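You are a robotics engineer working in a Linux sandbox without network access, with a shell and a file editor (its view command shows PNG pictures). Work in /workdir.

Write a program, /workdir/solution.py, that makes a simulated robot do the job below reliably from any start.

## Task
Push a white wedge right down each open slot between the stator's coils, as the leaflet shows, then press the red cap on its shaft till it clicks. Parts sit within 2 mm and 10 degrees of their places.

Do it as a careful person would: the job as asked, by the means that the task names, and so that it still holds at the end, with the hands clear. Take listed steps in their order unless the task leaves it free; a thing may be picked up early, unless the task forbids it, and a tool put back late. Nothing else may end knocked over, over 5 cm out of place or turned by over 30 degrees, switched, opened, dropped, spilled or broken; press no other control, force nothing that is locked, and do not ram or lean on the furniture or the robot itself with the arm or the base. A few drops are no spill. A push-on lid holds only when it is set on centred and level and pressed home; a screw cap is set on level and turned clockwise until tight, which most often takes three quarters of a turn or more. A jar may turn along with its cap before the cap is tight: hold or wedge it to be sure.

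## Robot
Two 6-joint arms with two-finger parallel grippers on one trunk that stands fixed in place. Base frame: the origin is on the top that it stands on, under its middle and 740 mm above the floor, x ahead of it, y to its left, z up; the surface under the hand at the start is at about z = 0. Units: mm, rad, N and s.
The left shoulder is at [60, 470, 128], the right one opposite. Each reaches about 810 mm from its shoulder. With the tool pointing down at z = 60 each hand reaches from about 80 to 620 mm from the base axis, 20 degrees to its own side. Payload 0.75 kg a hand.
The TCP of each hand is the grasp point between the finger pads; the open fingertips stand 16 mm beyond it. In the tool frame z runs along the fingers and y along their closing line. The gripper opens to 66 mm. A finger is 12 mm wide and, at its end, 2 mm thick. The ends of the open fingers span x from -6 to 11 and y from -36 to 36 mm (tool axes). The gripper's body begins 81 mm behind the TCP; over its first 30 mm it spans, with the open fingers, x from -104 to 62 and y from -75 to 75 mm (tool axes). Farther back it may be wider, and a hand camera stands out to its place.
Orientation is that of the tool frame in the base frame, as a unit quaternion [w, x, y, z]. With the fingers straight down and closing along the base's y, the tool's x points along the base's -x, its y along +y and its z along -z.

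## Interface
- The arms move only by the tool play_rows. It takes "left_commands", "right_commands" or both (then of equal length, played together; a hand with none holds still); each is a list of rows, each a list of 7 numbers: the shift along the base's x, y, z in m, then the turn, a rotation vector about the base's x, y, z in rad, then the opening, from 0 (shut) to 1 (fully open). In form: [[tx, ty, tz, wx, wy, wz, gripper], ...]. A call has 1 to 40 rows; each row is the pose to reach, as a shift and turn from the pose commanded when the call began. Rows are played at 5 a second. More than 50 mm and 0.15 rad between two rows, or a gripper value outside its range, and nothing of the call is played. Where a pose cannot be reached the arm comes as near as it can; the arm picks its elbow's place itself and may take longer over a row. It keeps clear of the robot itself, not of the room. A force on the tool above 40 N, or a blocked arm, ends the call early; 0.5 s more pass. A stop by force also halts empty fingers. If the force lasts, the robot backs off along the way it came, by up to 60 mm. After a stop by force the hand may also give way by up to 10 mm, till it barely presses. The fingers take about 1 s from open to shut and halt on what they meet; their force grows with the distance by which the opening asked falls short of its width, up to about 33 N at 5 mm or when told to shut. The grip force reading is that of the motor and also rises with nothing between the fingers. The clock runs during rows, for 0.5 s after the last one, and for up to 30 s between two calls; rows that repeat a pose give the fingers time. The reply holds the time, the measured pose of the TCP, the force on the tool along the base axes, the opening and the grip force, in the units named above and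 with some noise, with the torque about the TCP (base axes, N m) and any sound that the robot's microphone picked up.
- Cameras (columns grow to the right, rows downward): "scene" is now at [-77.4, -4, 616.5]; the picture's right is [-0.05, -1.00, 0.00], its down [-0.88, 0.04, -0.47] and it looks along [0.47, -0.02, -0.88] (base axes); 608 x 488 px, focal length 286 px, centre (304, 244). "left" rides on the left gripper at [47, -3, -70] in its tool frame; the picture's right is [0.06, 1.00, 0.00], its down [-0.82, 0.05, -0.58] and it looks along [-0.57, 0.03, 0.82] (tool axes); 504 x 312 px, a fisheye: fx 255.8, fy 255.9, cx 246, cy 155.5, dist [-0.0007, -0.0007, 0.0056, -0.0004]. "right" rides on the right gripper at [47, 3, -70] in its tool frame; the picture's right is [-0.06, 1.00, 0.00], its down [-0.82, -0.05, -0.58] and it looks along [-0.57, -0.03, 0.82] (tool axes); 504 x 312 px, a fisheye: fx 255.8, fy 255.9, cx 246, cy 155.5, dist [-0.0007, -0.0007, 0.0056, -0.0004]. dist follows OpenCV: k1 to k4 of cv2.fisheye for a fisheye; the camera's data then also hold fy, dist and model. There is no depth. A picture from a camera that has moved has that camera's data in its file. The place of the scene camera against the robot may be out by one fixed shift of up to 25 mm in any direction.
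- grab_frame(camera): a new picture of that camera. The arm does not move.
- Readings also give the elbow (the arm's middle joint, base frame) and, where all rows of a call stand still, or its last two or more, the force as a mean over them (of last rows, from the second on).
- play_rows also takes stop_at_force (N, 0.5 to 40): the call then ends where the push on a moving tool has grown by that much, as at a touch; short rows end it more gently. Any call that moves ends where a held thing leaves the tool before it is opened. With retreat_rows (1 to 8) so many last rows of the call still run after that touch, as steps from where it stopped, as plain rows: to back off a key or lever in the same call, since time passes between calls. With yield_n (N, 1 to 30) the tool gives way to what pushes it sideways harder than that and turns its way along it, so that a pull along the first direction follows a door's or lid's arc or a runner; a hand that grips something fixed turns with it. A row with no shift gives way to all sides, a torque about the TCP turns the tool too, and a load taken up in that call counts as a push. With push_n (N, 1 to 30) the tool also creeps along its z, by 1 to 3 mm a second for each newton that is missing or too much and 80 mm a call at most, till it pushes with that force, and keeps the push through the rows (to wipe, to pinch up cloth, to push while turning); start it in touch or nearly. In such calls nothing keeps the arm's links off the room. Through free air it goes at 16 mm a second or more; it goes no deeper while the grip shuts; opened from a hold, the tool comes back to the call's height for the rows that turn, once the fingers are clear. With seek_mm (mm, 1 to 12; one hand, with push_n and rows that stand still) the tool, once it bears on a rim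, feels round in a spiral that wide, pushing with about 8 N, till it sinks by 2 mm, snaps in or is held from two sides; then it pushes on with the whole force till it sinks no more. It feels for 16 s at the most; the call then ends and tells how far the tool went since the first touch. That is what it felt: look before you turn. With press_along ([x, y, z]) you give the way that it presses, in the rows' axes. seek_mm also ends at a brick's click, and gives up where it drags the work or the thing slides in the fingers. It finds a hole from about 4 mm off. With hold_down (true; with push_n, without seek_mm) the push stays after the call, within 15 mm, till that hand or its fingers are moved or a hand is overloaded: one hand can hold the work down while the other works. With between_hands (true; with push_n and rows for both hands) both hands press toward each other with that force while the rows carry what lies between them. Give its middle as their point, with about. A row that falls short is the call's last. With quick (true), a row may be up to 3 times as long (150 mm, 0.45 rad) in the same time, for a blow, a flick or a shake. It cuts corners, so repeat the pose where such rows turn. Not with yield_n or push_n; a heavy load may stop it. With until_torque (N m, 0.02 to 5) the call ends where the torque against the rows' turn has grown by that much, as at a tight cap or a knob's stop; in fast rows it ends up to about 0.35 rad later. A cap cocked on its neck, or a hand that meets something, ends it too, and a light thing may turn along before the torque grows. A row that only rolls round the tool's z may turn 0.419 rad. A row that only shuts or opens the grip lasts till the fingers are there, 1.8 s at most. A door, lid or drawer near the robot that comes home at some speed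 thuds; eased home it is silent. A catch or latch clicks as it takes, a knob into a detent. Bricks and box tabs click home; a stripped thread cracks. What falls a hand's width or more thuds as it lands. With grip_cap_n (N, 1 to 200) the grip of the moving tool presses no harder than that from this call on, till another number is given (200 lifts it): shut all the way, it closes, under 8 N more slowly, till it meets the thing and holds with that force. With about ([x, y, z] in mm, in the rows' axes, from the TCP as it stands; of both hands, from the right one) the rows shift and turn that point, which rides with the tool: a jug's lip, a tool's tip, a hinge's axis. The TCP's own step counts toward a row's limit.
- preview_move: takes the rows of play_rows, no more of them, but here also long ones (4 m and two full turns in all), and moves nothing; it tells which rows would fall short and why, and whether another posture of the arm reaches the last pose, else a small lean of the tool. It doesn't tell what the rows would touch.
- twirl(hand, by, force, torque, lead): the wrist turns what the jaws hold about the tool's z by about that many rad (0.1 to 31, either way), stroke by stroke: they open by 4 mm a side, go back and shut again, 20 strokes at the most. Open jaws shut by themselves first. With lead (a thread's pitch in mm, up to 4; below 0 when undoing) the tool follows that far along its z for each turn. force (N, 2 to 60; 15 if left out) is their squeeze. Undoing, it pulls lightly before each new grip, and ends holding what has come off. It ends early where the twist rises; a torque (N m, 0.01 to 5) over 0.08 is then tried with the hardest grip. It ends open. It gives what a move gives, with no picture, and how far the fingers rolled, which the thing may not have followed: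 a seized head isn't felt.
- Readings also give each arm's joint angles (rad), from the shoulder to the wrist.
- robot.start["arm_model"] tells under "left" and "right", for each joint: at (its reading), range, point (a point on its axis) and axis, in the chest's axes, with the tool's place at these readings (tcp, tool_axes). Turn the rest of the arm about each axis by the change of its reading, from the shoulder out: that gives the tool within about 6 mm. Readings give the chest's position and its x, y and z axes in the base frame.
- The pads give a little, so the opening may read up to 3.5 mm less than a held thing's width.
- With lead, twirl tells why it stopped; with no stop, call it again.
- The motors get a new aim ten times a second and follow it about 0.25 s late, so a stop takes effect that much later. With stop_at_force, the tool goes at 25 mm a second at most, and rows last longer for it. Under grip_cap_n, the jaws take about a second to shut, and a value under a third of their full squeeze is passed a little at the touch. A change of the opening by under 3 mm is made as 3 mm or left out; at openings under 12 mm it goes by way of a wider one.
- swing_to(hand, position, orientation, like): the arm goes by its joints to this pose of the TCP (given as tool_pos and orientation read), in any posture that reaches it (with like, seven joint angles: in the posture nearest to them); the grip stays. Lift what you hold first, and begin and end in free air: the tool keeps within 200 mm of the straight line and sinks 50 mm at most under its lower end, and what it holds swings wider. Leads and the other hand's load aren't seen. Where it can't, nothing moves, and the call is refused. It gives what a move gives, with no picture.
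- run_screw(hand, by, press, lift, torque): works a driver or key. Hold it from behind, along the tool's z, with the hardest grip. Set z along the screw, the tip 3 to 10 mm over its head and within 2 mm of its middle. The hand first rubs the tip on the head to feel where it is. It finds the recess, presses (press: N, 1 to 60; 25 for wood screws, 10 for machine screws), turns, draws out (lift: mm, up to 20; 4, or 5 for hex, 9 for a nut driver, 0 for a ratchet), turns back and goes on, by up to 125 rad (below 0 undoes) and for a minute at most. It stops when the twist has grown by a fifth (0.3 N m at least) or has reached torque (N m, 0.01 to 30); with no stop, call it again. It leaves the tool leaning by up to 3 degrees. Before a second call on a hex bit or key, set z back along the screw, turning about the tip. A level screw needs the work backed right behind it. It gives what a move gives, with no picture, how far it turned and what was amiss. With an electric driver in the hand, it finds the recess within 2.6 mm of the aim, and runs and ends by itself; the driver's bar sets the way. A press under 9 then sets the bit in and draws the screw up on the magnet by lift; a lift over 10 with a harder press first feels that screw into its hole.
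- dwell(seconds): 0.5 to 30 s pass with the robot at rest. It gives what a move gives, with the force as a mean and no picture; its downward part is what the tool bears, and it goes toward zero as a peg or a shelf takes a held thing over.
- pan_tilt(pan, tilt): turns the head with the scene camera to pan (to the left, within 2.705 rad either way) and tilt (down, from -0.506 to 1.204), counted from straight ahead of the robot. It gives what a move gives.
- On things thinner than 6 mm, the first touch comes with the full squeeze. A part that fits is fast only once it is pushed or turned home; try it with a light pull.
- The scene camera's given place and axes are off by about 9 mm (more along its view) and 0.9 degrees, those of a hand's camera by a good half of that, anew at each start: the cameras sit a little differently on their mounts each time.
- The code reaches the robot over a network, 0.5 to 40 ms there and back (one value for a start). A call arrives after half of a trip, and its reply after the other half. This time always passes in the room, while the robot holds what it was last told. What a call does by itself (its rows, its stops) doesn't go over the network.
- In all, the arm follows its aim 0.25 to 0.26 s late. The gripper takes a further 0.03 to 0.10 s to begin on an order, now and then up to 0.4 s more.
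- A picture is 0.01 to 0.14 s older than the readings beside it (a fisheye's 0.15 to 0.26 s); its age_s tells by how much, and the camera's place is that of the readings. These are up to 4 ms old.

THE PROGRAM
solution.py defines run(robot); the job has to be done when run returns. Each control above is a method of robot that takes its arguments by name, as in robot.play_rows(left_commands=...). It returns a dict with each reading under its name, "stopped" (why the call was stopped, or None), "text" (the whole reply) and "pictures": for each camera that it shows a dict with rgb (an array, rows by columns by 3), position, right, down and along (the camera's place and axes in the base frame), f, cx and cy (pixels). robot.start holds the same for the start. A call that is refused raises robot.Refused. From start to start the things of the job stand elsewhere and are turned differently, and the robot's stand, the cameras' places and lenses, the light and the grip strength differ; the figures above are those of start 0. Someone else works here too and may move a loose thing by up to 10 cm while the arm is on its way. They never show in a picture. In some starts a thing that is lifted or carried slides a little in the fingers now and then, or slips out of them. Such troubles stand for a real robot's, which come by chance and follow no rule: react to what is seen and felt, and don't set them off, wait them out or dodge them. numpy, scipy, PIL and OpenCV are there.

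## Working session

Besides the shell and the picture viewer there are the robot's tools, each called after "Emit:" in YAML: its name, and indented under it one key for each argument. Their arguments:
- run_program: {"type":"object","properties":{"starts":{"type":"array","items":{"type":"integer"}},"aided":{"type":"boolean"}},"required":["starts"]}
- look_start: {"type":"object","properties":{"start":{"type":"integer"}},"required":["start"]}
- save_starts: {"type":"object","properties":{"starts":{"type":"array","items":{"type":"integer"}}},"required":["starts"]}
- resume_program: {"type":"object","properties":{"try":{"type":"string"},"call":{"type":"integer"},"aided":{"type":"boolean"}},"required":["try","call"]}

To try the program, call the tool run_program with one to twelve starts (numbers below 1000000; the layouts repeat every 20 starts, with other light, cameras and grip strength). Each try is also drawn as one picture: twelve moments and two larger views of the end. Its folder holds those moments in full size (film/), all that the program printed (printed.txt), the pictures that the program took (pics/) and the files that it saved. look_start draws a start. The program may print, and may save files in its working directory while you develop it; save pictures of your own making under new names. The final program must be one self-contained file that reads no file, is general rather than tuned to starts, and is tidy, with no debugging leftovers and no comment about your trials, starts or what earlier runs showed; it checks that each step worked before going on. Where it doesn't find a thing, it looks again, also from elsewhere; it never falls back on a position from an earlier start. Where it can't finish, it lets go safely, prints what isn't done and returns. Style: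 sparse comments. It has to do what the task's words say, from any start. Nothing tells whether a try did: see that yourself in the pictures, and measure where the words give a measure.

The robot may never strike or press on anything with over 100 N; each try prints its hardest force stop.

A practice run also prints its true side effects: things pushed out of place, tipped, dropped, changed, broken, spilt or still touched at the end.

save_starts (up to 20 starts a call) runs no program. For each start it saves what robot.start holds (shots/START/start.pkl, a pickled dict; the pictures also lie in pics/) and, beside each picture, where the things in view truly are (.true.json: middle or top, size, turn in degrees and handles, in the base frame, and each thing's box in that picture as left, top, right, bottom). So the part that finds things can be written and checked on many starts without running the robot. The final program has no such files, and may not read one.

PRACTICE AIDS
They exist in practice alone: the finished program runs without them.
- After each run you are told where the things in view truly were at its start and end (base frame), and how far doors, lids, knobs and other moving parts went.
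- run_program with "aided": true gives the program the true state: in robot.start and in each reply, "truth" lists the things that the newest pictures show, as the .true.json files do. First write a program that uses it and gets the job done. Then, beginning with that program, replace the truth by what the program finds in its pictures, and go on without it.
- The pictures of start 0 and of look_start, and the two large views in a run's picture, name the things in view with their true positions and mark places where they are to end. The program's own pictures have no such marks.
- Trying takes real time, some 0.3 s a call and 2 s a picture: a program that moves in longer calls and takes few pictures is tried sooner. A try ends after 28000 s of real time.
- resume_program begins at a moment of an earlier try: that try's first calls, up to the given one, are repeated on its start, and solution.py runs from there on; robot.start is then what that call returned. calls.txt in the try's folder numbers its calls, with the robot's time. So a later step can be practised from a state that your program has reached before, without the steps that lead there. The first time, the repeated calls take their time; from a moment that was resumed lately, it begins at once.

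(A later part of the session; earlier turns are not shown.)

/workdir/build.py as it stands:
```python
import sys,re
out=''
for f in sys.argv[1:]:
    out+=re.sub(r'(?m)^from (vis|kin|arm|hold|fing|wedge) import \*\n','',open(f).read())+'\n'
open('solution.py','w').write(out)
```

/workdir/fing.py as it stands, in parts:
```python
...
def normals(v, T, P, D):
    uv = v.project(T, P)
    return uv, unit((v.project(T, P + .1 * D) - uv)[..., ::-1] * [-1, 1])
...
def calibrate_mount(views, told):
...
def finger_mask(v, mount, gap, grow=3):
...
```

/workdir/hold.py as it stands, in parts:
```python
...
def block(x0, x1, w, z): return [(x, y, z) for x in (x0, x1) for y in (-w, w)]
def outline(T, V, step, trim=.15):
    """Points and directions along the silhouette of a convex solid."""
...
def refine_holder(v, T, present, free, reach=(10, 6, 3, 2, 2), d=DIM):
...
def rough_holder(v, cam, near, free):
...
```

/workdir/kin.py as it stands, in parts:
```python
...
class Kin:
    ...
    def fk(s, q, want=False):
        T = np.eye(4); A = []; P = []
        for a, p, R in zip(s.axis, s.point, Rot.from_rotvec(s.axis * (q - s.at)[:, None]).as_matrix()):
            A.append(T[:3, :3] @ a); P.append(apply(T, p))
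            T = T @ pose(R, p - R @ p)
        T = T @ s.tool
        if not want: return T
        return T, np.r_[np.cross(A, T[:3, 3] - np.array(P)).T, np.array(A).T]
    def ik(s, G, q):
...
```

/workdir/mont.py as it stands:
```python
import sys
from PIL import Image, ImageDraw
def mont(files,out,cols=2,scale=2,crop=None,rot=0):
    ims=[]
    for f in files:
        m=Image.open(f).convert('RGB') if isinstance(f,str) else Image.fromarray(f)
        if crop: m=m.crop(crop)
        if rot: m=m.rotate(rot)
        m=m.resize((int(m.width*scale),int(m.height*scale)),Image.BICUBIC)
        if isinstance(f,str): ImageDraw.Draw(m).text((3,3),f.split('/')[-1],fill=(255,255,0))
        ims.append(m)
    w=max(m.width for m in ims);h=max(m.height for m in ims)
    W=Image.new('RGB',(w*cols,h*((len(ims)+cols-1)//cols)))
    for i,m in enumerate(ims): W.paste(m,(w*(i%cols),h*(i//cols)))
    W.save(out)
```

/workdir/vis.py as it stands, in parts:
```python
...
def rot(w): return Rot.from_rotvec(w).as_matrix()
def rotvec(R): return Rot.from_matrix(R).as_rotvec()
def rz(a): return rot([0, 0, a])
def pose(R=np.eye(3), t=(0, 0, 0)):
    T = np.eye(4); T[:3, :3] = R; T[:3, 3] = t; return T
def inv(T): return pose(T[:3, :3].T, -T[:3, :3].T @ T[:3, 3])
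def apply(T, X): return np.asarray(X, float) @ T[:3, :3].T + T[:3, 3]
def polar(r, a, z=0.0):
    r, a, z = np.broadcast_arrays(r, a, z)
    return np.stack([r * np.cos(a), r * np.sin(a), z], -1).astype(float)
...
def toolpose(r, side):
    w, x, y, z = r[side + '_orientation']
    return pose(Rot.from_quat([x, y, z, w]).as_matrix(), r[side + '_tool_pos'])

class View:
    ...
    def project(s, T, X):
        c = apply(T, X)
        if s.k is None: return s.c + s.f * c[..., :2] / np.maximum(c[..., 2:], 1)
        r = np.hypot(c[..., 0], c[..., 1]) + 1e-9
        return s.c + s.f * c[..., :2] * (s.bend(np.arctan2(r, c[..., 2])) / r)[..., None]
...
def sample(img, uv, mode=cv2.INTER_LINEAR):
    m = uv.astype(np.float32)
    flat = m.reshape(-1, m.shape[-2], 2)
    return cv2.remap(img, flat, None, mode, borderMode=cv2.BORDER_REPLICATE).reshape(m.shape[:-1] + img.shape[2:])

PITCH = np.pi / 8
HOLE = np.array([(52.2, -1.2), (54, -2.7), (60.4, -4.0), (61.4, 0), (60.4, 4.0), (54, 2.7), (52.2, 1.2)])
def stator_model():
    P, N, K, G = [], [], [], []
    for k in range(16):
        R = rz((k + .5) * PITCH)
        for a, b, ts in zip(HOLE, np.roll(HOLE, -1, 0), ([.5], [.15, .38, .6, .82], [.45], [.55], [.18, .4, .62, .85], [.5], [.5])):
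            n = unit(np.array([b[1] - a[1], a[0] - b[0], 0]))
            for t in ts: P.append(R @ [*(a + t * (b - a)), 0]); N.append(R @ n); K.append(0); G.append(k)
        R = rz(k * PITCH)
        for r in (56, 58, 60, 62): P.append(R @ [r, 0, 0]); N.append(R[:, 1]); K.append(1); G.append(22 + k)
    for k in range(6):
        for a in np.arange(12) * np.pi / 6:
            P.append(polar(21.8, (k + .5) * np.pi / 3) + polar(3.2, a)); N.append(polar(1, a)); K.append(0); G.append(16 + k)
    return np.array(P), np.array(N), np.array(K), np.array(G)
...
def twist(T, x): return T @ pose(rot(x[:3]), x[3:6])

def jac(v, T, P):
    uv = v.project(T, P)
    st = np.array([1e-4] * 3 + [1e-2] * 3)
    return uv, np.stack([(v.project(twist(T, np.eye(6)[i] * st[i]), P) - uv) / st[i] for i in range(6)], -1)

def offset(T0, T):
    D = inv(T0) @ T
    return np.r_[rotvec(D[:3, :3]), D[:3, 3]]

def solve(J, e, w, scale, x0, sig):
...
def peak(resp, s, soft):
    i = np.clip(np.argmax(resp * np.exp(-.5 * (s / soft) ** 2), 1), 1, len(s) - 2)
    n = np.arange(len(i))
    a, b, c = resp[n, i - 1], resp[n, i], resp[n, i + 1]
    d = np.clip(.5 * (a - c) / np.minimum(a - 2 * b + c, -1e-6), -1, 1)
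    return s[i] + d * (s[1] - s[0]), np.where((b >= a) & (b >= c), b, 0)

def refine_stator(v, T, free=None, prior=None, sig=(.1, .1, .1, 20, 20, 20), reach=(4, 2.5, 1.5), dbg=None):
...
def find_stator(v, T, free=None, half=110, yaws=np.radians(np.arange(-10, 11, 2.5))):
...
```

```bash
cd /workdir && cp arm.py arm_old.py && cat > arm.py <<'E'
from vis import *
from kin import *
from fing import *
DOWN = np.diag([-1.0, 1.0, -1.0])
LOG=[]
STIFF = np.array([43, 265, 227, 78, 37, 10]) * 1e3
WAY = np.array([-1, 1, 1, -1, -1, -1.])
RUN_UP = np.array([14, 16, 14, 22, 22, 22]) * 1e-3
class Arm:
    def __init__(s, robot, side):
        s.robot, s.side = robot, side
        s.K = Kin(robot.start, side); s.take(robot.start); s.g = 1.0
        s.turn, s.shift = np.eye(3), np.zeros(3)
        s.bias = np.zeros(6); s.way = np.zeros(6)
        v = View(robot.start['pictures'][side])
        s.mount, _ = calibrate_mount([(v, s.gap)], inv(s.read) @ v.told)
    def take(s, r):
        s.r = r; s.read = toolpose(r, s.side); s.gap = r[s.side + '_finger_gap']
        s.q = s.K.ik(s.read, np.array(r[s.side + '_joint angles'])[s.K.idx])
        s.force = np.array(r.get(s.side + '_mean force', r[s.side + '_contact_force']))
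    def true(s, T): return pose(s.turn @ T[:3, :3], T[:3, 3] + s.shift)
    def joints(s, G, q=None): return s.K.ik(pose(s.turn.T @ G[:3, :3], G[:3, 3] - s.shift), s.q if q is None else q)
    @property
    def T(s): return s.true(s.read)
    @property
    def cam(s): return s.T @ s.mount
    def anchor(s, place, seen):
        T = place @ inv(s.mount @ seen)
        s.turn, s.shift = T[:3, :3] @ s.read[:3, :3].T, T[:3, 3] - s.read[:3, 3]
    def swing(s, G):
        x, y, z, w = Rot.from_matrix(G[:3, :3]).as_quat()
        s.take(s.robot.swing_to(hand=s.side, position=G[:3, 3].tolist(), orientation=[float(a) for a in (w, x, y, z)]))
        s.qc = s.K.ik(G, s.q)
    def aim(s, q, way):
        d = np.linalg.norm((s.K.fk(q)[:3, 3] - s.K.point[1])[:2])
        sag = np.array([0, np.interp(d, [200, 370, 520], [7, 20, 25]), np.interp(d, [370, 500], [5, 9]), 0, 0, 0])
        drag = np.array([1.7, np.interp(d, [200, 460], [11, 21.5]), 5, 2.7, 1.7, 3])
        return q + (way * drag - sag) * 1e-3 + s.bias
    def play(s, qs, tag=None, **kw):
        C = s.K.fk(s.qc); rows = []
        for q in qs:
            G = s.K.fk(q); rows.append([float(a) for a in (*(G[:3, 3] - C[:3, 3]) / 1000, *rotvec(G[:3, :3] @ C[:3, :3].T), s.g)])
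        s.take(s.robot.play_rows(**{s.side + '_commands': rows}, **kw)); s.qc = np.array(qs[-1])
        LOG.append(dict(tag=tag, side=s.side, qs=np.array(qs), r=s.r, T=s.T))
        if 'reach' in s.r['text'] or s.r['stopped']:
            print('STOP', s.r['stopped'], [l for l in s.r['text'].split('\n') if not l.startswith(('left_', 'right_', 'chest', 'head'))]); s.qc = s.q.copy()
    def follow(s, path, tag=None, **kw):
        qs, last = [], s.q
        s.way = np.clip((path[min(2, len(path) - 1)] - last) / .006, -1, 1)
        qs.append(s.aim(last, s.way))
        for q in path:
            s.way = np.clip(s.way + (q - last) / .004, -1, 1); last = q
            qs.append(s.aim(q, s.way))
        for i in range(0, len(qs), 40): s.play(qs[i:i + 40], tag, **kw)
    def move(s, G, step=20, **kw):
        C = s.T; d = G[:3, 3] - C[:3, 3]; w = rotvec(G[:3, :3] @ C[:3, :3].T)
        n = 2 + int(1.6 * max(np.linalg.norm(d) / step, np.linalg.norm(w) / .1))
        path = [s.q]
        for k in (1 - np.cos(np.arange(1, n + 1) * np.pi / n)) / 2: path.append(s.joints(pose(rot(w * k) @ C[:3, :3], C[:3, 3] + d * k), path[-1]))
        s.follow(path[1:], **kw)
    def posture(s, G):
        d = G[:3, 3] - s.K.point[1]; az = np.arctan2(d[1], d[0]); yaw = np.arctan2(-G[1, 0], -G[0, 0])
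        q = s.joints(G, np.array([az * s.K.axis[0, 2], .3, 1.3, 0, 1.5, ((yaw - az + np.pi) % (2 * np.pi) - np.pi) * np.sign(s.K.axis[5, 2])]))
        return q
    def travel(s, G):
        q = s.posture(G); C = s.T; d = G[:3, 3] - C[:3, 3]
        spin = (q[0] - s.q[0]) * s.K.axis[0, 2] + (q[5] - s.q[5]) * s.K.axis[5, 2]
        w = rotvec(rz(-spin) @ G[:3, :3] @ C[:3, :3].T)
        n = 2 + int(1.6 * max(np.linalg.norm(d) / 35, (abs(spin) + np.linalg.norm(w)) / .13))
        path = [s.q]
        for k in (1 - np.cos(np.arange(1, n + 1) * np.pi / n)) / 2: path.append(s.joints(pose(rz(spin * k) @ rot(w * k) @ C[:3, :3], C[:3, 3] + d * k), path[-1]))
        s.follow(path[1:])
    def rise(s, dz, **kw): s.move(pose(t=[0, 0, dz]) @ s.T, **kw)
    def land(s, q, gain=.4):
        """Comes down on q with every joint turning the same way as always, so that friction repeats."""
        back = s.aim(q - WAY * RUN_UP, -WAY); end = s.aim(q, WAY); off = s.aim(q - WAY * RUN_UP, WAY) - end
        n = 1 + int(np.abs(back - s.qc).max() / .06)
        s.play([s.qc + (back - s.qc) * k / n for k in range(1, n + 1)] + [back] + [end + k * off for k in (1, .6, .3, .15, .05, 0)], 'land')
        s.way = WAY.copy(); s.bias += gain * np.clip(q - s.q, -.01, .01)
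    def grip(s, gap):
        s.g = gap / 66; s.play([s.qc] * 2, 'grip')
    def pic(s, tag, **kw):
        r = s.robot.grab_frame(camera=s.side); p = r['pictures'][s.side]
        LOG.append(dict(tag=tag, side=s.side, pic=p, r=s.r, cam=s.cam, mount=s.mount, gap=s.gap, truth=r.get('truth'), **kw))
        v = View(p); v.free = finger_mask(v, s.mount, s.gap); return v
E
cat > wedge.py <<'E'
from hold import *
LENGTH = 31.0
WEDGE = np.array(block(-.75, .75, 2.6, 0) + block(-1.55, 1.55, 3.5, 3.8) + block(-1.55, 1.55, 3.5, LENGTH - 3.8) + block(-.75, .75, 2.6, LENGTH))
def any_edges(v, uv, n, L):
    s = np.arange(-L - 3, L + 3.01, .5)
    prof = sample(v.rgb, uv[:, None] + s[:, None] * n[:, None], cv2.INTER_CUBIC)
    slope = np.linalg.norm(ndi.gaussian_filter1d(prof, 1.4, 1, order=1), axis=2)[:, 6:-6]
    return peak(slope / (prof.max((1, 2))[:, None] + 25), s[6:-6], L)
def refine_wedge(v, T, free, sig=(.02, .03, .02, 1, 1, .3), reach=(4, 2.5, 1.5)):
    prior = T
    for L in reach:
        P, D, _ = outline(T, WEDGE, 1.2)
        uv, n = normals(v, T, P, D)
        ok = sample(free, (uv + 1.5 * n)[None])[0] > .99
        e, k = any_edges(v, uv, n, L)
        w = ok * np.clip((k - .02) / .06, 0, 1)
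        x, r, H = solve(np.einsum('ni,nij->nj', n, jac(v, T, P)[1]), e, w, max(.6, L / 3), offset(prior, T), np.array(sig))
        T = twist(T, x)
    good = (w > .2) & (abs(r) < .8)
    return T, dict(P=P, good=good, ok=ok, frac=good.sum() / max(1, ok.sum()), rms=r[good].std())
E
cat > e7.py <<'E'
np.set_printoptions(suppress=True,precision=2,linewidth=160)
SLOT_R=48.4; PAD_X=6.3; GRIP=11.5
def pick(a,H,present,y):
    flip=np.eye(4)
    if abs(a.posture(H@pose(DOWN,[0,0,140]))[5])>2.6: flip=pose(rz(np.pi))
    a.g=20/66
    a.travel(H@flip@pose(DOWN,[0,0,200]))
    a.rise(-60)
    v=a.pic('h0')
    _,H,l,_=rough_holder(v,a.cam,H,v.free); T=inv(a.cam)@H; T[:3,3]*=250/l
    T,info=refine_holder(v,T,present,v.free); a.anchor(H,T)
    G=H@pose(t=[0,y,37])@flip@pose(DOWN)@pose(t=[-PAD_X,0,GRIP-16])
    a.move(pose(t=[0,0,24])@G)
    v=a.pic('h1'); T,info=refine_holder(v,inv(a.cam)@H,present,v.free); a.anchor(H,T)
    a.move(G,step=10)
    for i in range(6):
        e=(inv(G)@a.T)[:3,3]
        if np.all(abs(e)<[1.2,1.2,1.2]): break
        a.land(a.joints(G))
    a.grip(0)
    v=a.pic('h2'); T,info=refine_holder(v,inv(a.cam)@H,[p for p in present if p!=y],v.free)
    W=T@pose(t=[0,y,6])@flip
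    print('pick',i,e,'W',(a.mount@W)[:3,3],(a.mount@W)[:3,2]*57,a.gap,end=' ')
    H=a.cam@T
    a.rise(30,step=8)
    v=a.pic('h3',W=W); W,info=refine_wedge(v,W,finger_mask(v,a.mount,a.gap,1))
    T,_=refine_holder(v,inv(a.cam)@H,[p for p in present if p!=y],v.free)
    print('->',(a.mount@W)[:3,3],(a.mount@W)[:3,2]*57,round(info['frac'],2),'drag',(a.cam@T-H)[:3,3])
    a.rise(200-a.T[2,3])
    return a.mount@W
def insert(a,S,k,W,inside=True,off=(0,0)):
    slot=S@pose(rz(k*PITCH))@pose(t=[SLOT_R+off[0],off[1],0])
    flip=np.eye(4)
    if not inside or abs(a.posture(slot@inv(W))[5])>2.9: flip=pose(rz(np.pi))
    G=slot@flip@inv(W)
    up=lambda z: pose(t=[0,0,z])@G
    tip=lambda T=None: (inv(slot)@(a.T if T is None else T)@W)[:3,3]
    a.travel(up(55)); a.move(up(28))
    v=a.pic('s0',W=W,S=S); T,info=find_stator(v,inv(a.cam)@S,v.free); a.anchor(S,T)
    print('slot',k,'flip',int(flip[0,0]),'n',info['n'],round(info['frac'],2),tip())
    def sunk(q,z):
        q=q.copy()
        for _ in range(3): q[1]+=(tip(a.true(a.K.fk(q)))[2]-z)/np.linalg.norm((slot[:3,3]-a.K.point[1])[:2])
        return q
    miss=lambda: tip(a.true(a.K.fk(sunk(a.q,-1))))[:2]
    a.move(up(10),step=10)
    n=0
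    for look in range(6):
        v=a.pic('s1',W=W,S=S); T,info=refine_stator(v,inv(a.cam)@S,v.free,reach=(6,4,2.5,1.5),sig=(.02,)*3+(5,)*3); m0=miss(); a.anchor(S,T)
        print('  look',n,info['n'],round(info['frac'],2),m0,miss(),tip()[2].round(1))
        if np.linalg.norm(miss())<.45: break
        for i in range(10):
            a.land(sunk(a.joints(up(-1)),7),.5 if n<2 else .25); n+=1
            if np.linalg.norm(miss())<(.35 if look else 1): break
    end=a.qc.copy(); end[1]=a.aim(sunk(a.q,-6),WAY)[1]
    f0=a.force
    a.play([a.qc+(end-a.qc)*t for t in np.linspace(0,1,7)[1:]]+[end],'in'); print('  in',tip(),a.force-f0)
    v=a.pic('s2',W=W,S=S); T,info=refine_stator(v,inv(a.cam)@S,v.free,reach=(6,4,2.5,1.5),sig=(.02,)*3+(5,)*3); a.anchor(S,T); print('  seen',tip(),info['n'])
    if tip()[2]>-1:
        end[1]+=.02; a.play([a.qc+(end-a.qc)*t for t in np.linspace(0,1,5)[1:]]+[end],'in'); print('  in',tip(),a.force-f0)
    for i in range(4):
        if tip()[2]<-10 or tip()[2]>-1: break
        end[1]+=min(11.5+tip()[2],5)/480; a.play([a.qc+(end-a.qc)*t for t in np.linspace(0,1,4)[1:]]+[end],'in'); print('  in',tip(),a.force-f0)
    v=a.pic('s3',W=W,S=S); T,info=refine_stator(v,inv(a.cam)@S,v.free,reach=(6,4,2.5,1.5),sig=(.02,)*3+(5,)*3); a.anchor(S,T); print('  seen',tip(),info['n'])
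    a.play([a.aim(a.q,0*WAY)]*2)
    a.grip(16); a.pic('s4',W=W,S=S); a.rise(25,step=8); v=a.pic('s5',W=W,S=S)
    print('  truth',[(apply(inv(slot),t['centre']),t['tilt']) for t in LOG[-1]['truth'] if 'slot wedge' in t['name'] and np.linalg.norm(apply(inv(slot),t['centre'])[:2])<10])
    a.rise(200-a.T[2,3])
def run(robot):
  try:
    A={k:Arm(robot,k) for k in ('left','right')}
    a=A['left']; R=A['right']
    R.swing(pose(DOWN,[230,-300,250])); a.swing(pose(DOWN,[230,250,250]))
    h=[t for t in robot.start['truth'] if t['name']=='wedge holder' and t['centre'][1]>0][0]
    s=[t for t in robot.start['truth'] if 'stator' in t['name']][0]
    S=pose(t=[*s['centre'][:2],110])
    H=pose(rz(np.radians(h['yaw'])),[*h['centre'][:2],0]); present=[-100,-60,-20,20,60,100]
    for k,y in zip((3,4,5),(20,-20,60)):
        W=pick(a,H,present,y); present.remove(y)
        insert(a,S,k,W)
  finally:
    pickle.dump((robot.start,LOG),open('log.pkl','wb'))
E
python3 build.py vis.py kin.py fing.py hold.py wedge.py arm.py e7.py
python3 - <<'E'
import sys; sys.path.insert(0,'/workdir')
from arm import *
class R: start=pickle.load(open('/workdir/shots/0/start.pkl','rb'))
np.set_printoptions(suppress=True,precision=2)
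for side,sg in (('left',1),('right',-1)):
    a=Arm(R,side); print(a.K.axis[[0,5]])
    for p,y in (([260,sg*40,150],0),([260,sg*40,150],-sg*2),([260,sg*240,40],sg*1.5),([265,-sg*31,150],0),([265,-sg*31,200],0),([310,-sg*50,200],0)):
        G=pose(rz(y)@DOWN,p); q=a.posture(G); print(q,abs(a.K.fk(q)-G).max().round(2))
E
```

```text
[[ 0.    0.   -1.  ]
 [ 0.01 -0.01  1.  ]]
[1.14 0.42 1.25 0.   1.48 1.13] 0.0
[ 1.14  0.42  1.25 -0.    1.48 -0.87] 0.0
[0.85 0.03 2.21 0.   0.9  2.35] 0.0
[1.18 0.73 0.72 0.   1.7  1.18] 0.0
[1.18 0.91 0.2  0.   2.04 1.18] 0.02
[1.12 0.78 0.5  0.   1.86 1.12] 31.65
[[ 0.    0.    1.  ]
 [-0.01 -0.01 -1.  ]]
[1.13 0.42 1.25 0.   1.47 1.13] 0.0
[ 1.14  0.42  1.25 -0.    1.48 -0.87] 0.0
[0.85 0.03 2.21 0.   0.9  2.35] 0.0
[1.18 0.72 0.72 0.   1.69 1.18] 0.0
[1.18 0.88 0.26 0.   2.   1.18] 0.0
[1.12 0.78 0.5  0.   1.86 1.12] 31.36
```

Emit:
run_program:
  starts: [0,3]
  aided: true

```text
start 0: the program ran to its end; ended at 163 s after 103 calls; force stops 0; side effects: none; picture: runs/009_start0/film.png
truly, at the start (base frame, mm): hard slot wedge middle [166.0, 273.0, 22.0], turned -113.0 degrees; hard slot wedge middle [203.0, 257.0, 22.0], turned -113.0 degrees; hard slot wedge middle [240.0, 241.0, 22.0], turned -113.0 degrees; hard slot wedge middle [276.0, 226.0, 22.0], turned -113.0 degrees; hard slot wedge middle [313.0, 210.0, 22.0], turned -113.0 degrees; hard slot wedge middle [350.0, 194.0, 22.0], turned -113.0 degrees; hard slot wedge middle [113.0, -254.0, 22.0], turned -81.0 degrees; hard slot wedge middle [152.0, -248.0, 22.0], turned -81.0 degrees; hard slot wedge middle [192.0, -242.0, 22.0], turned -81.0 degrees; hard slot wedge middle [231.0, -236.0, 22.0], turned -81.0 degrees; hard slot wedge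 middle [271.0, -230.0, 22.0], turned -81.0 degrees; shaft cap middle [161.0, -77.0, 12.0], turned -105.0 degrees; half-wedged stator middle [260.0, 0.0, 74.0], turned -90.0 degrees; wedge holder middle [212.0, -239.0, 8.0], turned -81.0 degrees; wedge holder middle [258.0, 234.0, 8.0], turned -113.0 degrees; wedging leaflet middle [567.0, 37.0, 133.0], turned -100.0 degrees
truly, at the end (base frame, mm): hard slot wedge middle [260.0, 48.0, 113.0], turned 90.0 degrees; hard slot wedge middle [281.0, 43.0, 125.0], turned 74.0 degrees; hard slot wedge middle [211.0, 153.0, 2.0], turned 123.0 degrees; hard slot wedge middle [350.0, 195.0, 22.0], turned -113.0 degrees; hard slot wedge middle [113.0, -254.0, 22.0], turned -81.0 degrees; hard slot wedge middle [152.0, -248.0, 22.0], turned -81.0 degrees; hard slot wedge middle [192.0, -242.0, 22.0], turned -81.0 degrees; hard slot wedge middle [231.0, -236.0, 22.0], turned -81.0 degrees; hard slot wedge middle [271.0, -230.0, 22.0], turned -81.0 degrees; shaft cap middle [161.0, -77.0, 12.0], turned -105.0 degrees; half-wedged stator middle [260.0, 0.0, 74.0], turned -90.0 degrees; wedge holder middle [212.0, -239.0, 8.0], turned -81.0 degrees; wedge holder middle [258.0, 234.0, 8.0], turned -113.0 degrees; wedging leaflet middle [567.0, 37.0, 133.0], turned -100.0 degrees
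pick 0 [-0.12  0.05  0.95] W [ 6.87  0.3  32.6 ] [ -0.18   0.05 -57.  ] 6.1 -> [ 6.94  0.52 32.58] [ -0.22  -0.05 -57.  ] 0.77 drag [-0.51 -0.53  0.94]
slot 3 flip 1 n 142 0.92 [-3.24 -5.18 33.76]
  look 0 118 0.86 [-1.43 -0.53] [-1.13 -0.76] 12.0
  look 1 105 0.8 [ 0.13 -0.42] [-0.06  0.22] 4.3
  in [-0.41 -0.48  2.25] [-0.8  1.7  8.8]
  seen [-0.29 -1.    1.51] 93
  in [-0.31 -1.09  1.59] [-7.8 13.9 10. ]
  seen [-0.35 -1.09  1.57] 98
  truth [(array([-0.86,  0.21, 15.  ]), 5)]
pick 0 [-0.78  0.79 -0.83] W [ 7.28 -0.04 35.2 ] [  0.13  -0.04 -57.  ] 6.1 -> [ 7.41 -0.45 35.18] [  0.06   0.08 -57.  ] 0.68 drag [-0.2  -0.06  1.09]
slot 4 flip 1 n 126 0.9 [ 0.97  3.88 31.33]
  look 0 106 0.77 [-0.49  1.09] [0.11 0.94] 10.8
  look 1 104 0.76 [-0.27 -0.45] [-0.87 -0.5 ] 7.0
  look 6 102 0.77 [-0.16 -0.13] [ 0.22 -0.17] 5.3
  in [-0.09 -0.66  0.56] [-2.3  2.5  6.6]
  seen [ 0.03 -0.53 -0.54] 93
  in [-0.77 -0.43 -6.  ] [-5.   9.2  7.2]
  in [ -0.67  -0.43 -10.36] [-5.4 10.7  6.8]
  seen [ -0.5   -0.55 -10.29] 88
  truth [(array([-0.4,  0. ,  3. ]), 1)]
pick 1 [ 0.23 -0.43 -0.35] W [ 5.9  -0.48 33.87] [  0.17   0.06 -57.  ] 6.1 -> [ 5.95 -0.42 33.84] [  0.29  -0.15 -57.  ] 0.79 drag [-0.    0.24  0.29]
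slot 5 flip -1 n 117 0.87 [-4.62  1.36 32.19]
  look 0 80 0.7 [-0.03 -0.75] [-0.22 -0.85] 11.8
  look 1 87 0.78 [-0.2   0.59] [0.19 0.47] 7.2
  look 5 89 0.79 [-0.12  0.14] [-0.32  0.02] 7.8
  in [-1.06 -0.19  7.91] [-6.1 15.7  5. ]
  seen [-0.91 -0.16  7.86] 96
  in [-1.44 -0.15  7.76] [-7.5 16.9 11.4]
  seen [-1.57 -0.25  7.75] 95
  truth []

start 3: the program ran to its end; ended at 170 s after 109 calls; force stops 0; side effects: none; picture: runs/009_start3/film.png
truly, at the start (base frame, mm): hard slot wedge middle [230.0, 228.0, 22.0], turned -105.0 degrees; hard slot wedge middle [269.0, 218.0, 22.0], turned -105.0 degrees; hard slot wedge middle [307.0, 207.0, 22.0], turned -105.0 degrees; hard slot wedge middle [346.0, 197.0, 22.0], turned -105.0 degrees; hard slot wedge middle [385.0, 187.0, 22.0], turned -105.0 degrees; hard slot wedge middle [423.0, 176.0, 22.0], turned -105.0 degrees; hard slot wedge middle [249.0, -226.0, 22.0], turned -88.0 degrees; hard slot wedge middle [289.0, -225.0, 22.0], turned -88.0 degrees; hard slot wedge middle [328.0, -224.0, 22.0], turned -88.0 degrees; hard slot wedge middle [368.0, -223.0, 22.0], turned -88.0 degrees; hard slot wedge middle [408.0, -222.0, 22.0], turned -88.0 degrees; shaft cap middle [148.0, -57.0, 12.0], turned -96.0 degrees; half-wedged stator middle [360.0, 0.0, 74.0], turned -90.0 degrees; wedge holder middle [327.0, 202.0, 8.0], turned -105.0 degrees; wedge holder middle [348.0, -223.0, 8.0], turned -88.0 degrees; wedging leaflet middle [617.0, 9.0, 133.0], turned -90.0 degrees
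truly, at the end (base frame, mm): hard slot wedge middle [270.0, 218.0, 22.0], turned -105.0 degrees; hard slot wedge middle [360.0, 48.0, 113.0], turned 90.0 degrees; hard slot wedge middle [342.0, 44.0, 112.0], turned -68.0 degrees; hard slot wedge middle [425.0, 176.0, 22.0], turned -105.0 degrees; hard slot wedge middle [249.0, -226.0, 22.0], turned -88.0 degrees; hard slot wedge middle [289.0, -225.0, 22.0], turned -88.0 degrees; hard slot wedge middle [328.0, -224.0, 22.0], turned -88.0 degrees; shaft cap middle [148.0, -57.0, 12.0], turned -96.0 degrees; half-wedged stator middle [360.0, 0.0, 74.0], turned -90.0 degrees; wedge holder middle [328.0, 202.0, 8.0], turned -105.0 degrees; wedge holder middle [348.0, -223.0, 8.0], turned -88.0 degrees; wedging leaflet middle [617.0, 9.0, 133.0], turned -90.0 degrees
pick 0 [-0.39  0.27 -0.85] W [ 6.61 -0.12 34.12] [  0.17  -0.26 -57.  ] 6.2 -> [ 6.72 -0.25 34.11] [ -0.04  -0.27 -57.  ] 0.75 drag [ 0.01 -0.3  -0.14]
slot 3 flip 1 n 130 0.82 [-3.04 -3.13 30.  ]
  look 0 115 0.85 [-1.2  -0.33] [-0.82 -0.22] 9.0
  look 2 111 0.83 [-0.28 -0.13] [-0.97  0.18] 8.8
  look 4 111 0.83 [-0.08  0.27] [0.39 0.34] 5.3
  look 7 100 0.72 [-0.02 -0.26] [-0.06 -0.67] 7.3
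  look 10 101 0.76 [ 0.08 -0.14] [-0.02 -0.3 ] 5.4
  in [ 0.47 -1.45  1.89] [-7.1  7.3  3.8]
  seen [ 0.8  -1.6   1.56] 104
  in [ 0.86 -1.79  1.56] [-9.9 10.4  8.5]
  seen [ 0.76 -1.67  1.55] 101
  truth [(array([-1.63,  2.06, 14.  ]), 14)]
pick 2 [-0.42  0.14 -0.52] W [ 6.15 -0.24 33.78] [ -0.09  -0.08 -57.  ] 6.2 -> [ 6.31  0.29 33.76] [ -0.41  -0.68 -56.99] 0.74 drag [-0.35 -0.01  0.47]
slot 4 flip 1 n 113 0.8 [ 2.07  4.04 31.55]
  look 0 104 0.74 [0.12 0.57] [-0.8   0.91] 9.6
  look 1 114 0.83 [-0.76  0.38] [-0.41 -0.09] 5.6
  in [-0.47  0.23 -3.11] [-2.8  3.4  1.7]
  seen [-0.58 -0.1  -3.64] 98
  in [-0.53  0.05 -7.58] [-5.2  6.3  1. ]
  in [-0.48  0.   -9.99] [-1.5  2.4  5.3]
  in [-0.48  0.   -9.99] [-5.6  7.7  4.3]
  in [-0.48  0.01 -9.99] [-5.9  7.   6.6]
  seen [ -0.44  -0.03 -10.17] 93
  truth [(array([-0.4,  0. ,  3. ]), 1)]
pick 0 [-0.43  0.58 -0.82] W [ 6.75  0.08 34.33] [  0.01   0.05 -57.  ] 6.2 -> [ 6.84  0.48 34.32] [ -0.23   0.27 -57.  ] 0.76 drag [ 0.56 -0.04  0.67]
slot 5 flip -1 n 117 0.84 [-4.41  3.   31.56]
  look 0 101 0.81 [-1.21  0.68] [-1.32  1.14] 11.1
  look 4 96 0.79 [ 0.06 -0.08] [ 0.19 -0.18] 6.3
  in [ 0.49 -0.21 -2.26] [-3.8  4.   2.4]
  seen [ 0.52 -0.42 -2.42] 95
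  in [ 0.7  -0.27 -6.65] [-15.4  20.3  -4.2]
  in [  0.91  -0.36 -10.48] [-13.3  18.5  -1.7]
  seen [  0.7   -0.4  -10.74] 73
  truth [(array([-0.86, -0.21,  2.  ]), 1)]
```

```bash
cd /workdir && cat > b6.py <<'E'
from wedge import *
from kin import *
from mont import mont
import sys
np.set_printoptions(suppress=True,linewidth=150,precision=1)
def crop(l,W=None,S=4,half=36):
    v=View(l['pic']); W=inv(l['mount'])@l['W'] if W is None else W
    c=v.project(W,np.array([0,0,8.])).astype(int)-half
    im=cv2.resize(v.pic['rgb'][c[1]:c[1]+2*half,c[0]:c[0]+2*half],None,fx=S,fy=S,interpolation=cv2.INTER_CUBIC)
    im=(255*(im/255)**.7).astype(np.uint8)
    for q in (v.project(W,outline(W,WEDGE,2.5)[0])-c+.5)*S-.5: cv2.circle(im,(int(round(q[0])),int(round(q[1]))),1,(0,255,0),-1)
    return im
if __name__=='__main__':
  o=[]
  for f in ('009_start0','009_start3'):
    st,L=pickle.load(open(f'runs/{f}/log.pkl','rb')); K=Kin(st,'left')
    for l in L:
        if 'qs' in l:
            q=K.ik(toolpose(l['r'],'left'),l['qs'][-1])
            if l['tag']=='in' and last=='land': print((q-p)*1e3,(p-pc)*1e3,(np.array(l['r']['left_joint angles'])[K.idx]-pj)*1e3)
            p=q;last=l['tag'];pc=l['qs'][-1];pj=np.array(l['r']['left_joint angles'])[K.idx]
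    P=[l for l in L if 'pic' in l]
    for i,l in enumerate(P):
        if l['tag']=='h3': o.append(crop(l,l['W']))
        if l['tag'] in('s0','s2','s4') or l['tag']=='s1' and P[i+1]['tag']=='s2': o.append(crop(l))
  mont(o[:20],'/tmp/m.png',5,1)
E
python3 b6.py
```

```text
[ 1.6  3.2  1.5 -4.  -4.4  1.9] [-0.1  5.1  3.9  4.7 -0.2 -1.5] [ 0.  4.  2. -2. -5.  0.]
[-0.6  8.6  2.6 -0.1 -4.7 -3.7] [ 1.   7.4 -1.6  4.7  3.7  0.6] [ 0.  7.  4.  0. -7. -4.]
[ 0.5  2.5 -4.3 -1.7  2.8 -2.1] [2.1 3.4 0.7 4.9 3.2 7.3] [ 0.  4. -5. -2.  5.  0.]
[-0.1  6.6  0.  -4.2 -2.8 -3.1] [ 1.5  7.4 -0.7  4.9  3.8  2.2] [ 0.  3.  7. -5. -9. -1.]
[ 0.5 11.7  8.6  0.2 -8.2 -1. ] [ 2.6  8.3 -3.3  4.   6.5  4.3] [ 2. 13.  7.  0. -7. -2.]
[ -0.4   9.4  12.6   0.3 -11.2  -0.3] [ 2.5  5.5 -5.8  3.9  7.8  0.4] [-1. 11.  9.  1. -9.  0.]
```

View /tmp/m.png

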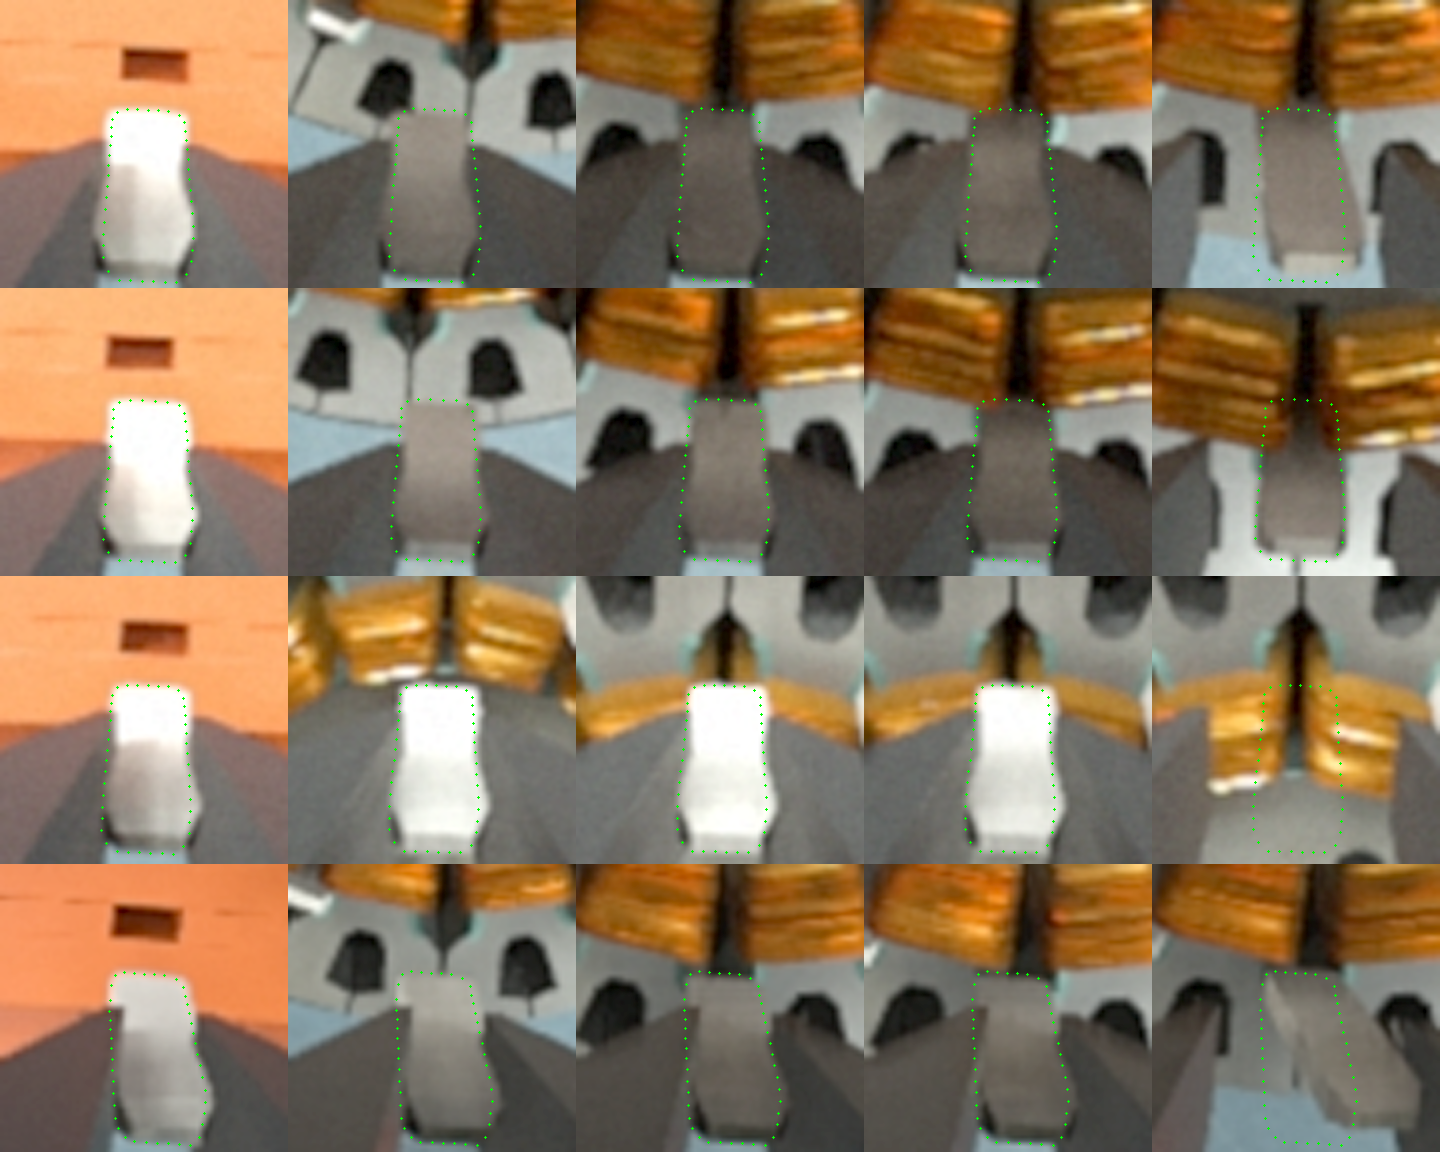

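```bash
cd /workdir && python3 - <<'E'
s=open('vis.py').read()
s=s.replace("HOLE = np.array([(52.2, -1.2), (54, -2.7), (60.4, -4.0), (61.4, 0), (60.4, 4.0), (54, 2.7), (52.2, 1.2)])","HOLE = np.array([(51.47, -1.18), (53.24, -2.66), (59.55, -3.94), (60.54, 0), (59.55, 3.94), (53.24, 2.66), (51.47, 1.18)])")
s=s.replace("(56, 58, 60, 62)","(55, 57, 59, 61)").replace("21.8","21.5").replace("polar(3.2","polar(3.15").replace("56.8","56")
open('vis.py','w').write(s)
s=open('arm.py').read()
s=s.replace(" * 1e-3 + s.bias"," * 1e-3").replace("end = s.aim(q, WAY); off = s.aim(q - WAY * RUN_UP, WAY) - end","end = s.aim(q, WAY) + s.bias; off = -WAY * RUN_UP")
open('arm.py','w').write(s)
s=open('e7.py').read()
i=s.index('def insert'); 
s=s[:i].replace('48.4','47.8').replace("    print('pick'","    if 0: print('pick'").replace("print('->',(a.mount@W)[:3,3],(a.mount@W)[:3,2]*57,round(info['frac'],2),'drag',(a.cam@T-H)[:3,3])","print('W',(a.mount@W)[:3,3],round(info['frac'],2),end=' ')")+'''
SH=np.array([0,1,0,0,0,0.])
def insert(a,S,k,W,inside=True,off=(0,0)):
    slot=S@pose(rz(k*PITCH))@pose(t=[SLOT_R+off[0],off[1],0])
    flip=np.eye(4)
    if abs(a.posture(slot@inv(W))[5])>(2.9 if inside else .3): flip=pose(rz(np.pi))
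    G=slot@flip@inv(W)
    up=lambda z: pose(t=[0,0,z])@G
    tip=lambda T=None: (inv(slot)@(a.T if T is None else T)@W)[:3,3]
    a.travel(up(45)); a.move(up(28))
    v=a.pic('s0',W=W,S=S); T,info=find_stator(v,inv(a.cam)@S,v.free); a.anchor(S,T)
    print('slot',k,'flip',int(flip[0,0]),'n',info['n'],end=' ')
    def see(tag):
        v=a.pic(tag,W=W,S=S,k=k); T,info=refine_stator(v,inv(a.cam)@S,v.free,reach=(6,4,2.5,1.5),sig=(.02,)*3+(5,)*3); a.anchor(S,T); LOG[-1]['T']=T
    def sunk(q,z):
        q=q.copy()
        for _ in range(3): q[1]+=(tip(a.true(a.K.fk(q)))[2]-z)/np.linalg.norm((slot[:3,3]-a.K.point[1])[:2])
        return q
    def dip(z,q=None,n=6):
        q=a.q if q is None else q
        start=a.aim(q,SH); start[1]=a.qc[1]; end=a.aim(sunk(q,z),SH)
        a.play([start+(end-start)*t for t in np.linspace(0,1,n)]+[end],'in')
    miss=lambda: tip(a.true(a.K.fk(sunk(a.q,-1))))[:2]
    a.move(up(11),step=10)
    n=0
    for attempt in range(4):
        for look in range(8):
            see('s1')
            if np.abs(miss()).max()<.45 and tip()[2]>6.8: break
            for i in range(10):
                a.land(sunk(a.joints(up(-5)),9),.5 if n<2 else .25); n+=1
                if np.linalg.norm(miss())<.5 and tip()[2]>7: break
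        q=a.q; m=miss()
        dip(-7); print('n',n,look,m,'->',tip(),((a.q-q)*1e3).round(0),end=' ')
        if tip()[2]>-1.5: dip(-12,q,3)
        if tip()[2]<-1.5: break
        see('s2'); print('MISS',tip())
        a.move(up(11),step=10)
    dip(-15,q); see('s3'); print(tip(),end=' ')
    a.play([a.aim(a.q,0*WAY)]*2)
    a.grip(14); a.rise(24,step=8); a.grip(0)
    W=pose(DOWN,[PAD_X,0,16]); G=slot@flip@inv(W)
    see('p0')
    for i in range(5):
        a.land(sunk(a.joints(up(10)),24),.25)
        if np.abs(tip()[:2]).max()<1: break
    q=a.q; zs=[]
    for z in (4,-4,-12,-20):
        dip(z,q,6 if z>0 else 3); zs.append(tip()[2])
    see('p1'); print('push',np.array(zs),tip(),end=' ')
    a.g=1; a.play([a.aim(a.q,0*WAY)]*2)
    a.rise(35,step=10); see('p2')
    print([(apply(inv(slot),t['centre']),t['tilt']) for t in LOG[-1]['truth'] if 'slot wedge' in t['name'] and np.linalg.norm(apply(inv(slot),t['centre'])[:2])<10])
    a.rise(180-a.T[2,3])
def run(robot):
  try:
    A={k:Arm(robot,k) for k in ('left','right')}
    A['right'].swing(pose(DOWN,[230,-300,250])); A['left'].swing(pose(DOWN,[230,250,250]))
    s=[t for t in robot.start['truth'] if 'stator' in t['name']][0]
    S=pose(t=[*s['centre'][:2],109.3])
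    for side,sg,ks in (('left',1,range(3,9)),('right',-1,range(9,14))):
        a=A[side]
        h=[t for t in robot.start['truth'] if t['name']=='wedge holder' and t['centre'][1]*sg>0][0]
        H=pose(rz(np.radians(h['yaw'])),[*h['centre'][:2],0]); present=[-100,-60,-20,20,60,100][:len(ks)]
        for k,y in zip(ks,sorted(present,key=lambda y:-abs(y))):
            W=pick(a,H,present,y); present.remove(y)
            insert(a,S,k,W,inside=k%3>0)
        a.travel(pose(DOWN,[230,sg*300,250]))
  finally:
    pickle.dump((robot.start,LOG),open('log.pkl','wb'))
'''
open('e7.py','w').write(s)
E
python3 build.py vis.py kin.py fing.py hold.py wedge.py arm.py e7.py
```

```text
(no output)
```

Emit:
run_program:
  starts: [0,3]
  aided: true

```text
start 0: the program ran to its end; ended at 1495 s after 893 calls; force stops 4, the hardest at 45 N; side effects: none; picture: runs/010_start0/film.png
truly, at the start (base frame, mm): hard slot wedge middle [166.0, 273.0, 22.0], turned -113.0 degrees; hard slot wedge middle [203.0, 257.0, 22.0], turned -113.0 degrees; hard slot wedge middle [240.0, 241.0, 22.0], turned -113.0 degrees; hard slot wedge middle [276.0, 226.0, 22.0], turned -113.0 degrees; hard slot wedge middle [313.0, 210.0, 22.0], turned -113.0 degrees; hard slot wedge middle [350.0, 194.0, 22.0], turned -113.0 degrees; hard slot wedge middle [113.0, -254.0, 22.0], turned -81.0 degrees; hard slot wedge middle [152.0, -248.0, 22.0], turned -81.0 degrees; hard slot wedge middle [192.0, -242.0, 22.0], turned -81.0 degrees; hard slot wedge middle [231.0, -236.0, 22.0], turned -81.0 degrees; hard slot wedge middle [271.0, -230.0, 22.0], turned -81.0 degrees; shaft cap middle [161.0, -77.0, 12.0], turned -105.0 degrees; half-wedged stator middle [260.0, 0.0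, 74.0], turned -90.0 degrees; wedge holder middle [212.0, -239.0, 8.0], turned -81.0 degrees; wedge holder middle [258.0, 234.0, 8.0], turned -113.0 degrees; wedging leaflet middle [567.0, 37.0, 133.0], turned -100.0 degrees
truly, at the end (base frame, mm): hard slot wedge middle [281.0, 43.0, 101.0], turned -117.0 degrees; hard slot wedge middle [245.0, 46.0, 101.0], turned -72.0 degrees; hard slot wedge middle [212.0, 33.0, 111.0], turned 91.0 degrees; hard slot wedge middle [213.0, -27.0, 111.0], turned 95.0 degrees; hard slot wedge middle [229.0, 37.0, 115.0], turned -49.0 degrees; hard slot wedge middle [263.0, 48.0, 101.0], turned 86.0 degrees; hard slot wedge middle [237.0, 0.0, 114.0], turned -161.0 degrees; hard slot wedge middle [224.0, -30.0, 112.0], turned -139.0 degrees; hard slot wedge middle [183.0, -241.0, 21.0], turned -81.0 degrees; hard slot wedge middle [272.0, -13.0, 111.0], turned -174.0 degrees; hard slot wedge middle [208.0, -87.0, 2.0], turned 174.0 degrees; shaft cap middle [161.0, -77.0, 12.0], turned -105.0 degrees; wedge holder middle [202.0, -237.0, 8.0], turned -81.0 degrees; wedge holder middle [245.0, 243.0, 8.0], turned -113.0 degrees; half-wedged stator middle [260.0, 1.0, 74.0], turned -94.0 degrees
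.55 1.15]
n 45 1 [ 0.14 -0.1 ] -> [1.17 1.66 2.88] [  1.  49. -52.  -9.  61.   5.] MISS [ 1.06  1.28 -0.82]
[-0.15  2.59  1.07] push [12.26  8.41  7.03  7.07] [0.46 2.19 6.52] []
STOP stopped in row 9 (right hand): the force on the tool passed its limit at 40 N (the readings are from after the stop); the commanded pose is now the measured one ['time_s: 1098.8', "right joints allow a turn about the tool's z of: [0.524, -5.411]", 'stops so far: 3, the hardest at 40 N', 'stopped in row 9 (right hand): the force on the tool passed its limit at 40 N (the readings are from after the stop); the commanded pose is now the measured one']
STOP stopped in row 5 (right hand): the force on the tool passed its limit at 45 N (the readings are from after the stop); the commanded pose is now the measured one ['time_s: 1100.4', "right joints allow a turn about the tool's z of: [0.524, -5.585]", 'stops so far: 4, the hardest at 45 N', 'stopped in row 5 (right hand): the force on the tool passed its limit at 45 N (the readings are from after the stop); the commanded pose is now the measured one']
  ret = _var(a, axis=axis, dtype=dtype, out=out, ddof=ddof,
  arrmean = um.true_divide(arrmean, div, out=arrmean,
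  ret = ret.dtype.type(ret / rcount)
W [-0.19  0.29 40.45] 0.0 slot 12 flip -1 n 91 n 45 5 [-0.24 -0.23] -> [-5.79  2.18  1.74] [  -2.   80. -106.    5.   89.    1.] [-4.43  1.23 -7.57] push [13.09  6.18  6.19  6.2 ] [-5.02  3.96  6.59] []
W [ 9.47 -0.69 37.25] 0.54 slot 13 flip 1 n 120 n 43 6 [-0.11  0.11] -> [-4.56  3.67  6.93] [ -3.  17. -17.  10.  -3.  -4.] MISS [-5.18  4.17  6.78]
n 50 2 [0.28 0.1 ] -> [-4.05  3.42  6.84] [ -2.  16. -17.  10.  -2.  -1.] MISS [-4.53  3.72  6.81]
n 59 2 [0.37 0.22] -> [-4.66  3.74  7.14] [ -3.  17. -22.  12.   1.  -5.] MISS [-5.21  3.64  6.77]
n 66 2 [0.28 0.  ] -> [-4.21  2.96  7.02] [ -2.  15. -17.  10.  -2.  -1.] MISS [-4.93  3.25  6.63]
[-5.82  4.17  6.67] push [11.47  6.33  6.31  6.31] [-4.67  4.54  6.33] []

start 3: the program crashed; ended at 54 s after 37 calls; force stops 0; side effects: wg wedge1 is still touched; picture: runs/010_start3/film.png
truly, at the start (base frame, mm): hard slot wedge middle [230.0, 228.0, 22.0], turned -105.0 degrees; hard slot wedge middle [269.0, 218.0, 22.0], turned -105.0 degrees; hard slot wedge middle [307.0, 207.0, 22.0], turned -105.0 degrees; hard slot wedge middle [346.0, 197.0, 22.0], turned -105.0 degrees; hard slot wedge middle [385.0, 187.0, 22.0], turned -105.0 degrees; hard slot wedge middle [423.0, 176.0, 22.0], turned -105.0 degrees; hard slot wedge middle [249.0, -226.0, 22.0], turned -88.0 degrees; hard slot wedge middle [289.0, -225.0, 22.0], turned -88.0 degrees; hard slot wedge middle [328.0, -224.0, 22.0], turned -88.0 degrees; hard slot wedge middle [368.0, -223.0, 22.0], turned -88.0 degrees; hard slot wedge middle [408.0, -222.0, 22.0], turned -88.0 degrees; shaft cap middle [148.0, -57.0, 12.0], turned -96.0 degrees; half-wedged stator middle [360.0, 0.0, 74.0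], turned -90.0 degrees; wedge holder middle [327.0, 202.0, 8.0], turned -105.0 degrees; wedge holder middle [348.0, -223.0, 8.0], turned -88.0 degrees; wedging leaflet middle [617.0, 9.0, 133.0], turned -90.0 degrees
truly, at the end (base frame, mm): hard slot wedge middle [378.0, 43.0, 117.0], turned -113.0 degrees; hard slot wedge middle [268.0, 218.0, 22.0], turned -105.0 degrees; hard slot wedge middle [306.0, 208.0, 22.0], turned -105.0 degrees; hard slot wedge middle [345.0, 197.0, 22.0], turned -105.0 degrees; hard slot wedge middle [383.0, 187.0, 22.0], turned -105.0 degrees; hard slot wedge middle [422.0, 177.0, 22.0], turned -105.0 degrees; hard slot wedge middle [249.0, -226.0, 22.0], turned -88.0 degrees; hard slot wedge middle [289.0, -225.0, 22.0], turned -88.0 degrees; hard slot wedge middle [328.0, -224.0, 22.0], turned -88.0 degrees; shaft cap middle [148.0, -57.0, 12.0], turned -96.0 degrees; half-wedged stator middle [360.0, 0.0, 74.0], turned -90.0 degrees; wedge holder middle [325.0, 203.0, 8.0], turned -105.0 degrees; wedging leaflet middle [617.0, 9.0, 133.0], turned -90.0 degrees; wedge holder middle [348.0, -223.0, 8.0], turned -88.0 degrees
W [ 6.94  0.29 35.38] 0.82 slot 3 flip -1 n 114 n 2 1 [-0.22 -0.06] -> [-0.11 -0.17 -1.62] [ 0. 29. -6. -1.  5.  0.] [-0.17 -0.29 -4.86] push [23.84 23.64 23.44 23.05] [-0.85 -1.57 23.24] Traceback (most recent call last):
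  File "<frozen runpy>", line 203, in _run_module_as_main
  File "<frozen runpy>", line 88, in _run_code
  File "solution.py", line 507, in run
    insert(a,S,k,W,inside=k%3>0)
    ~~~~~~^^^^^^^^^^^^^^^^^^^^^^
  File "solution.py", line 491, in insert
    a.g=1; a.play([a.aim(a.q,0*WAY)]*2)
           ~~~~~~^^^^^^^^^^^^^^^^^^^^^^
  File "solution.py", line 367, in play
    s.take(s.robot.play_rows(**{s.side + '_commands': rows}, **kw)); s.qc = np.array(qs[-1])
           ~~~~~~~~~~~~~~~~~^^^^^^^^^^^^^^^^^^^^^^^^^^^^^^^^^^^^^^
           ~~~~~~~~~~~~^^
Refused: row 1 steps farther than a row can; nothing moved
```

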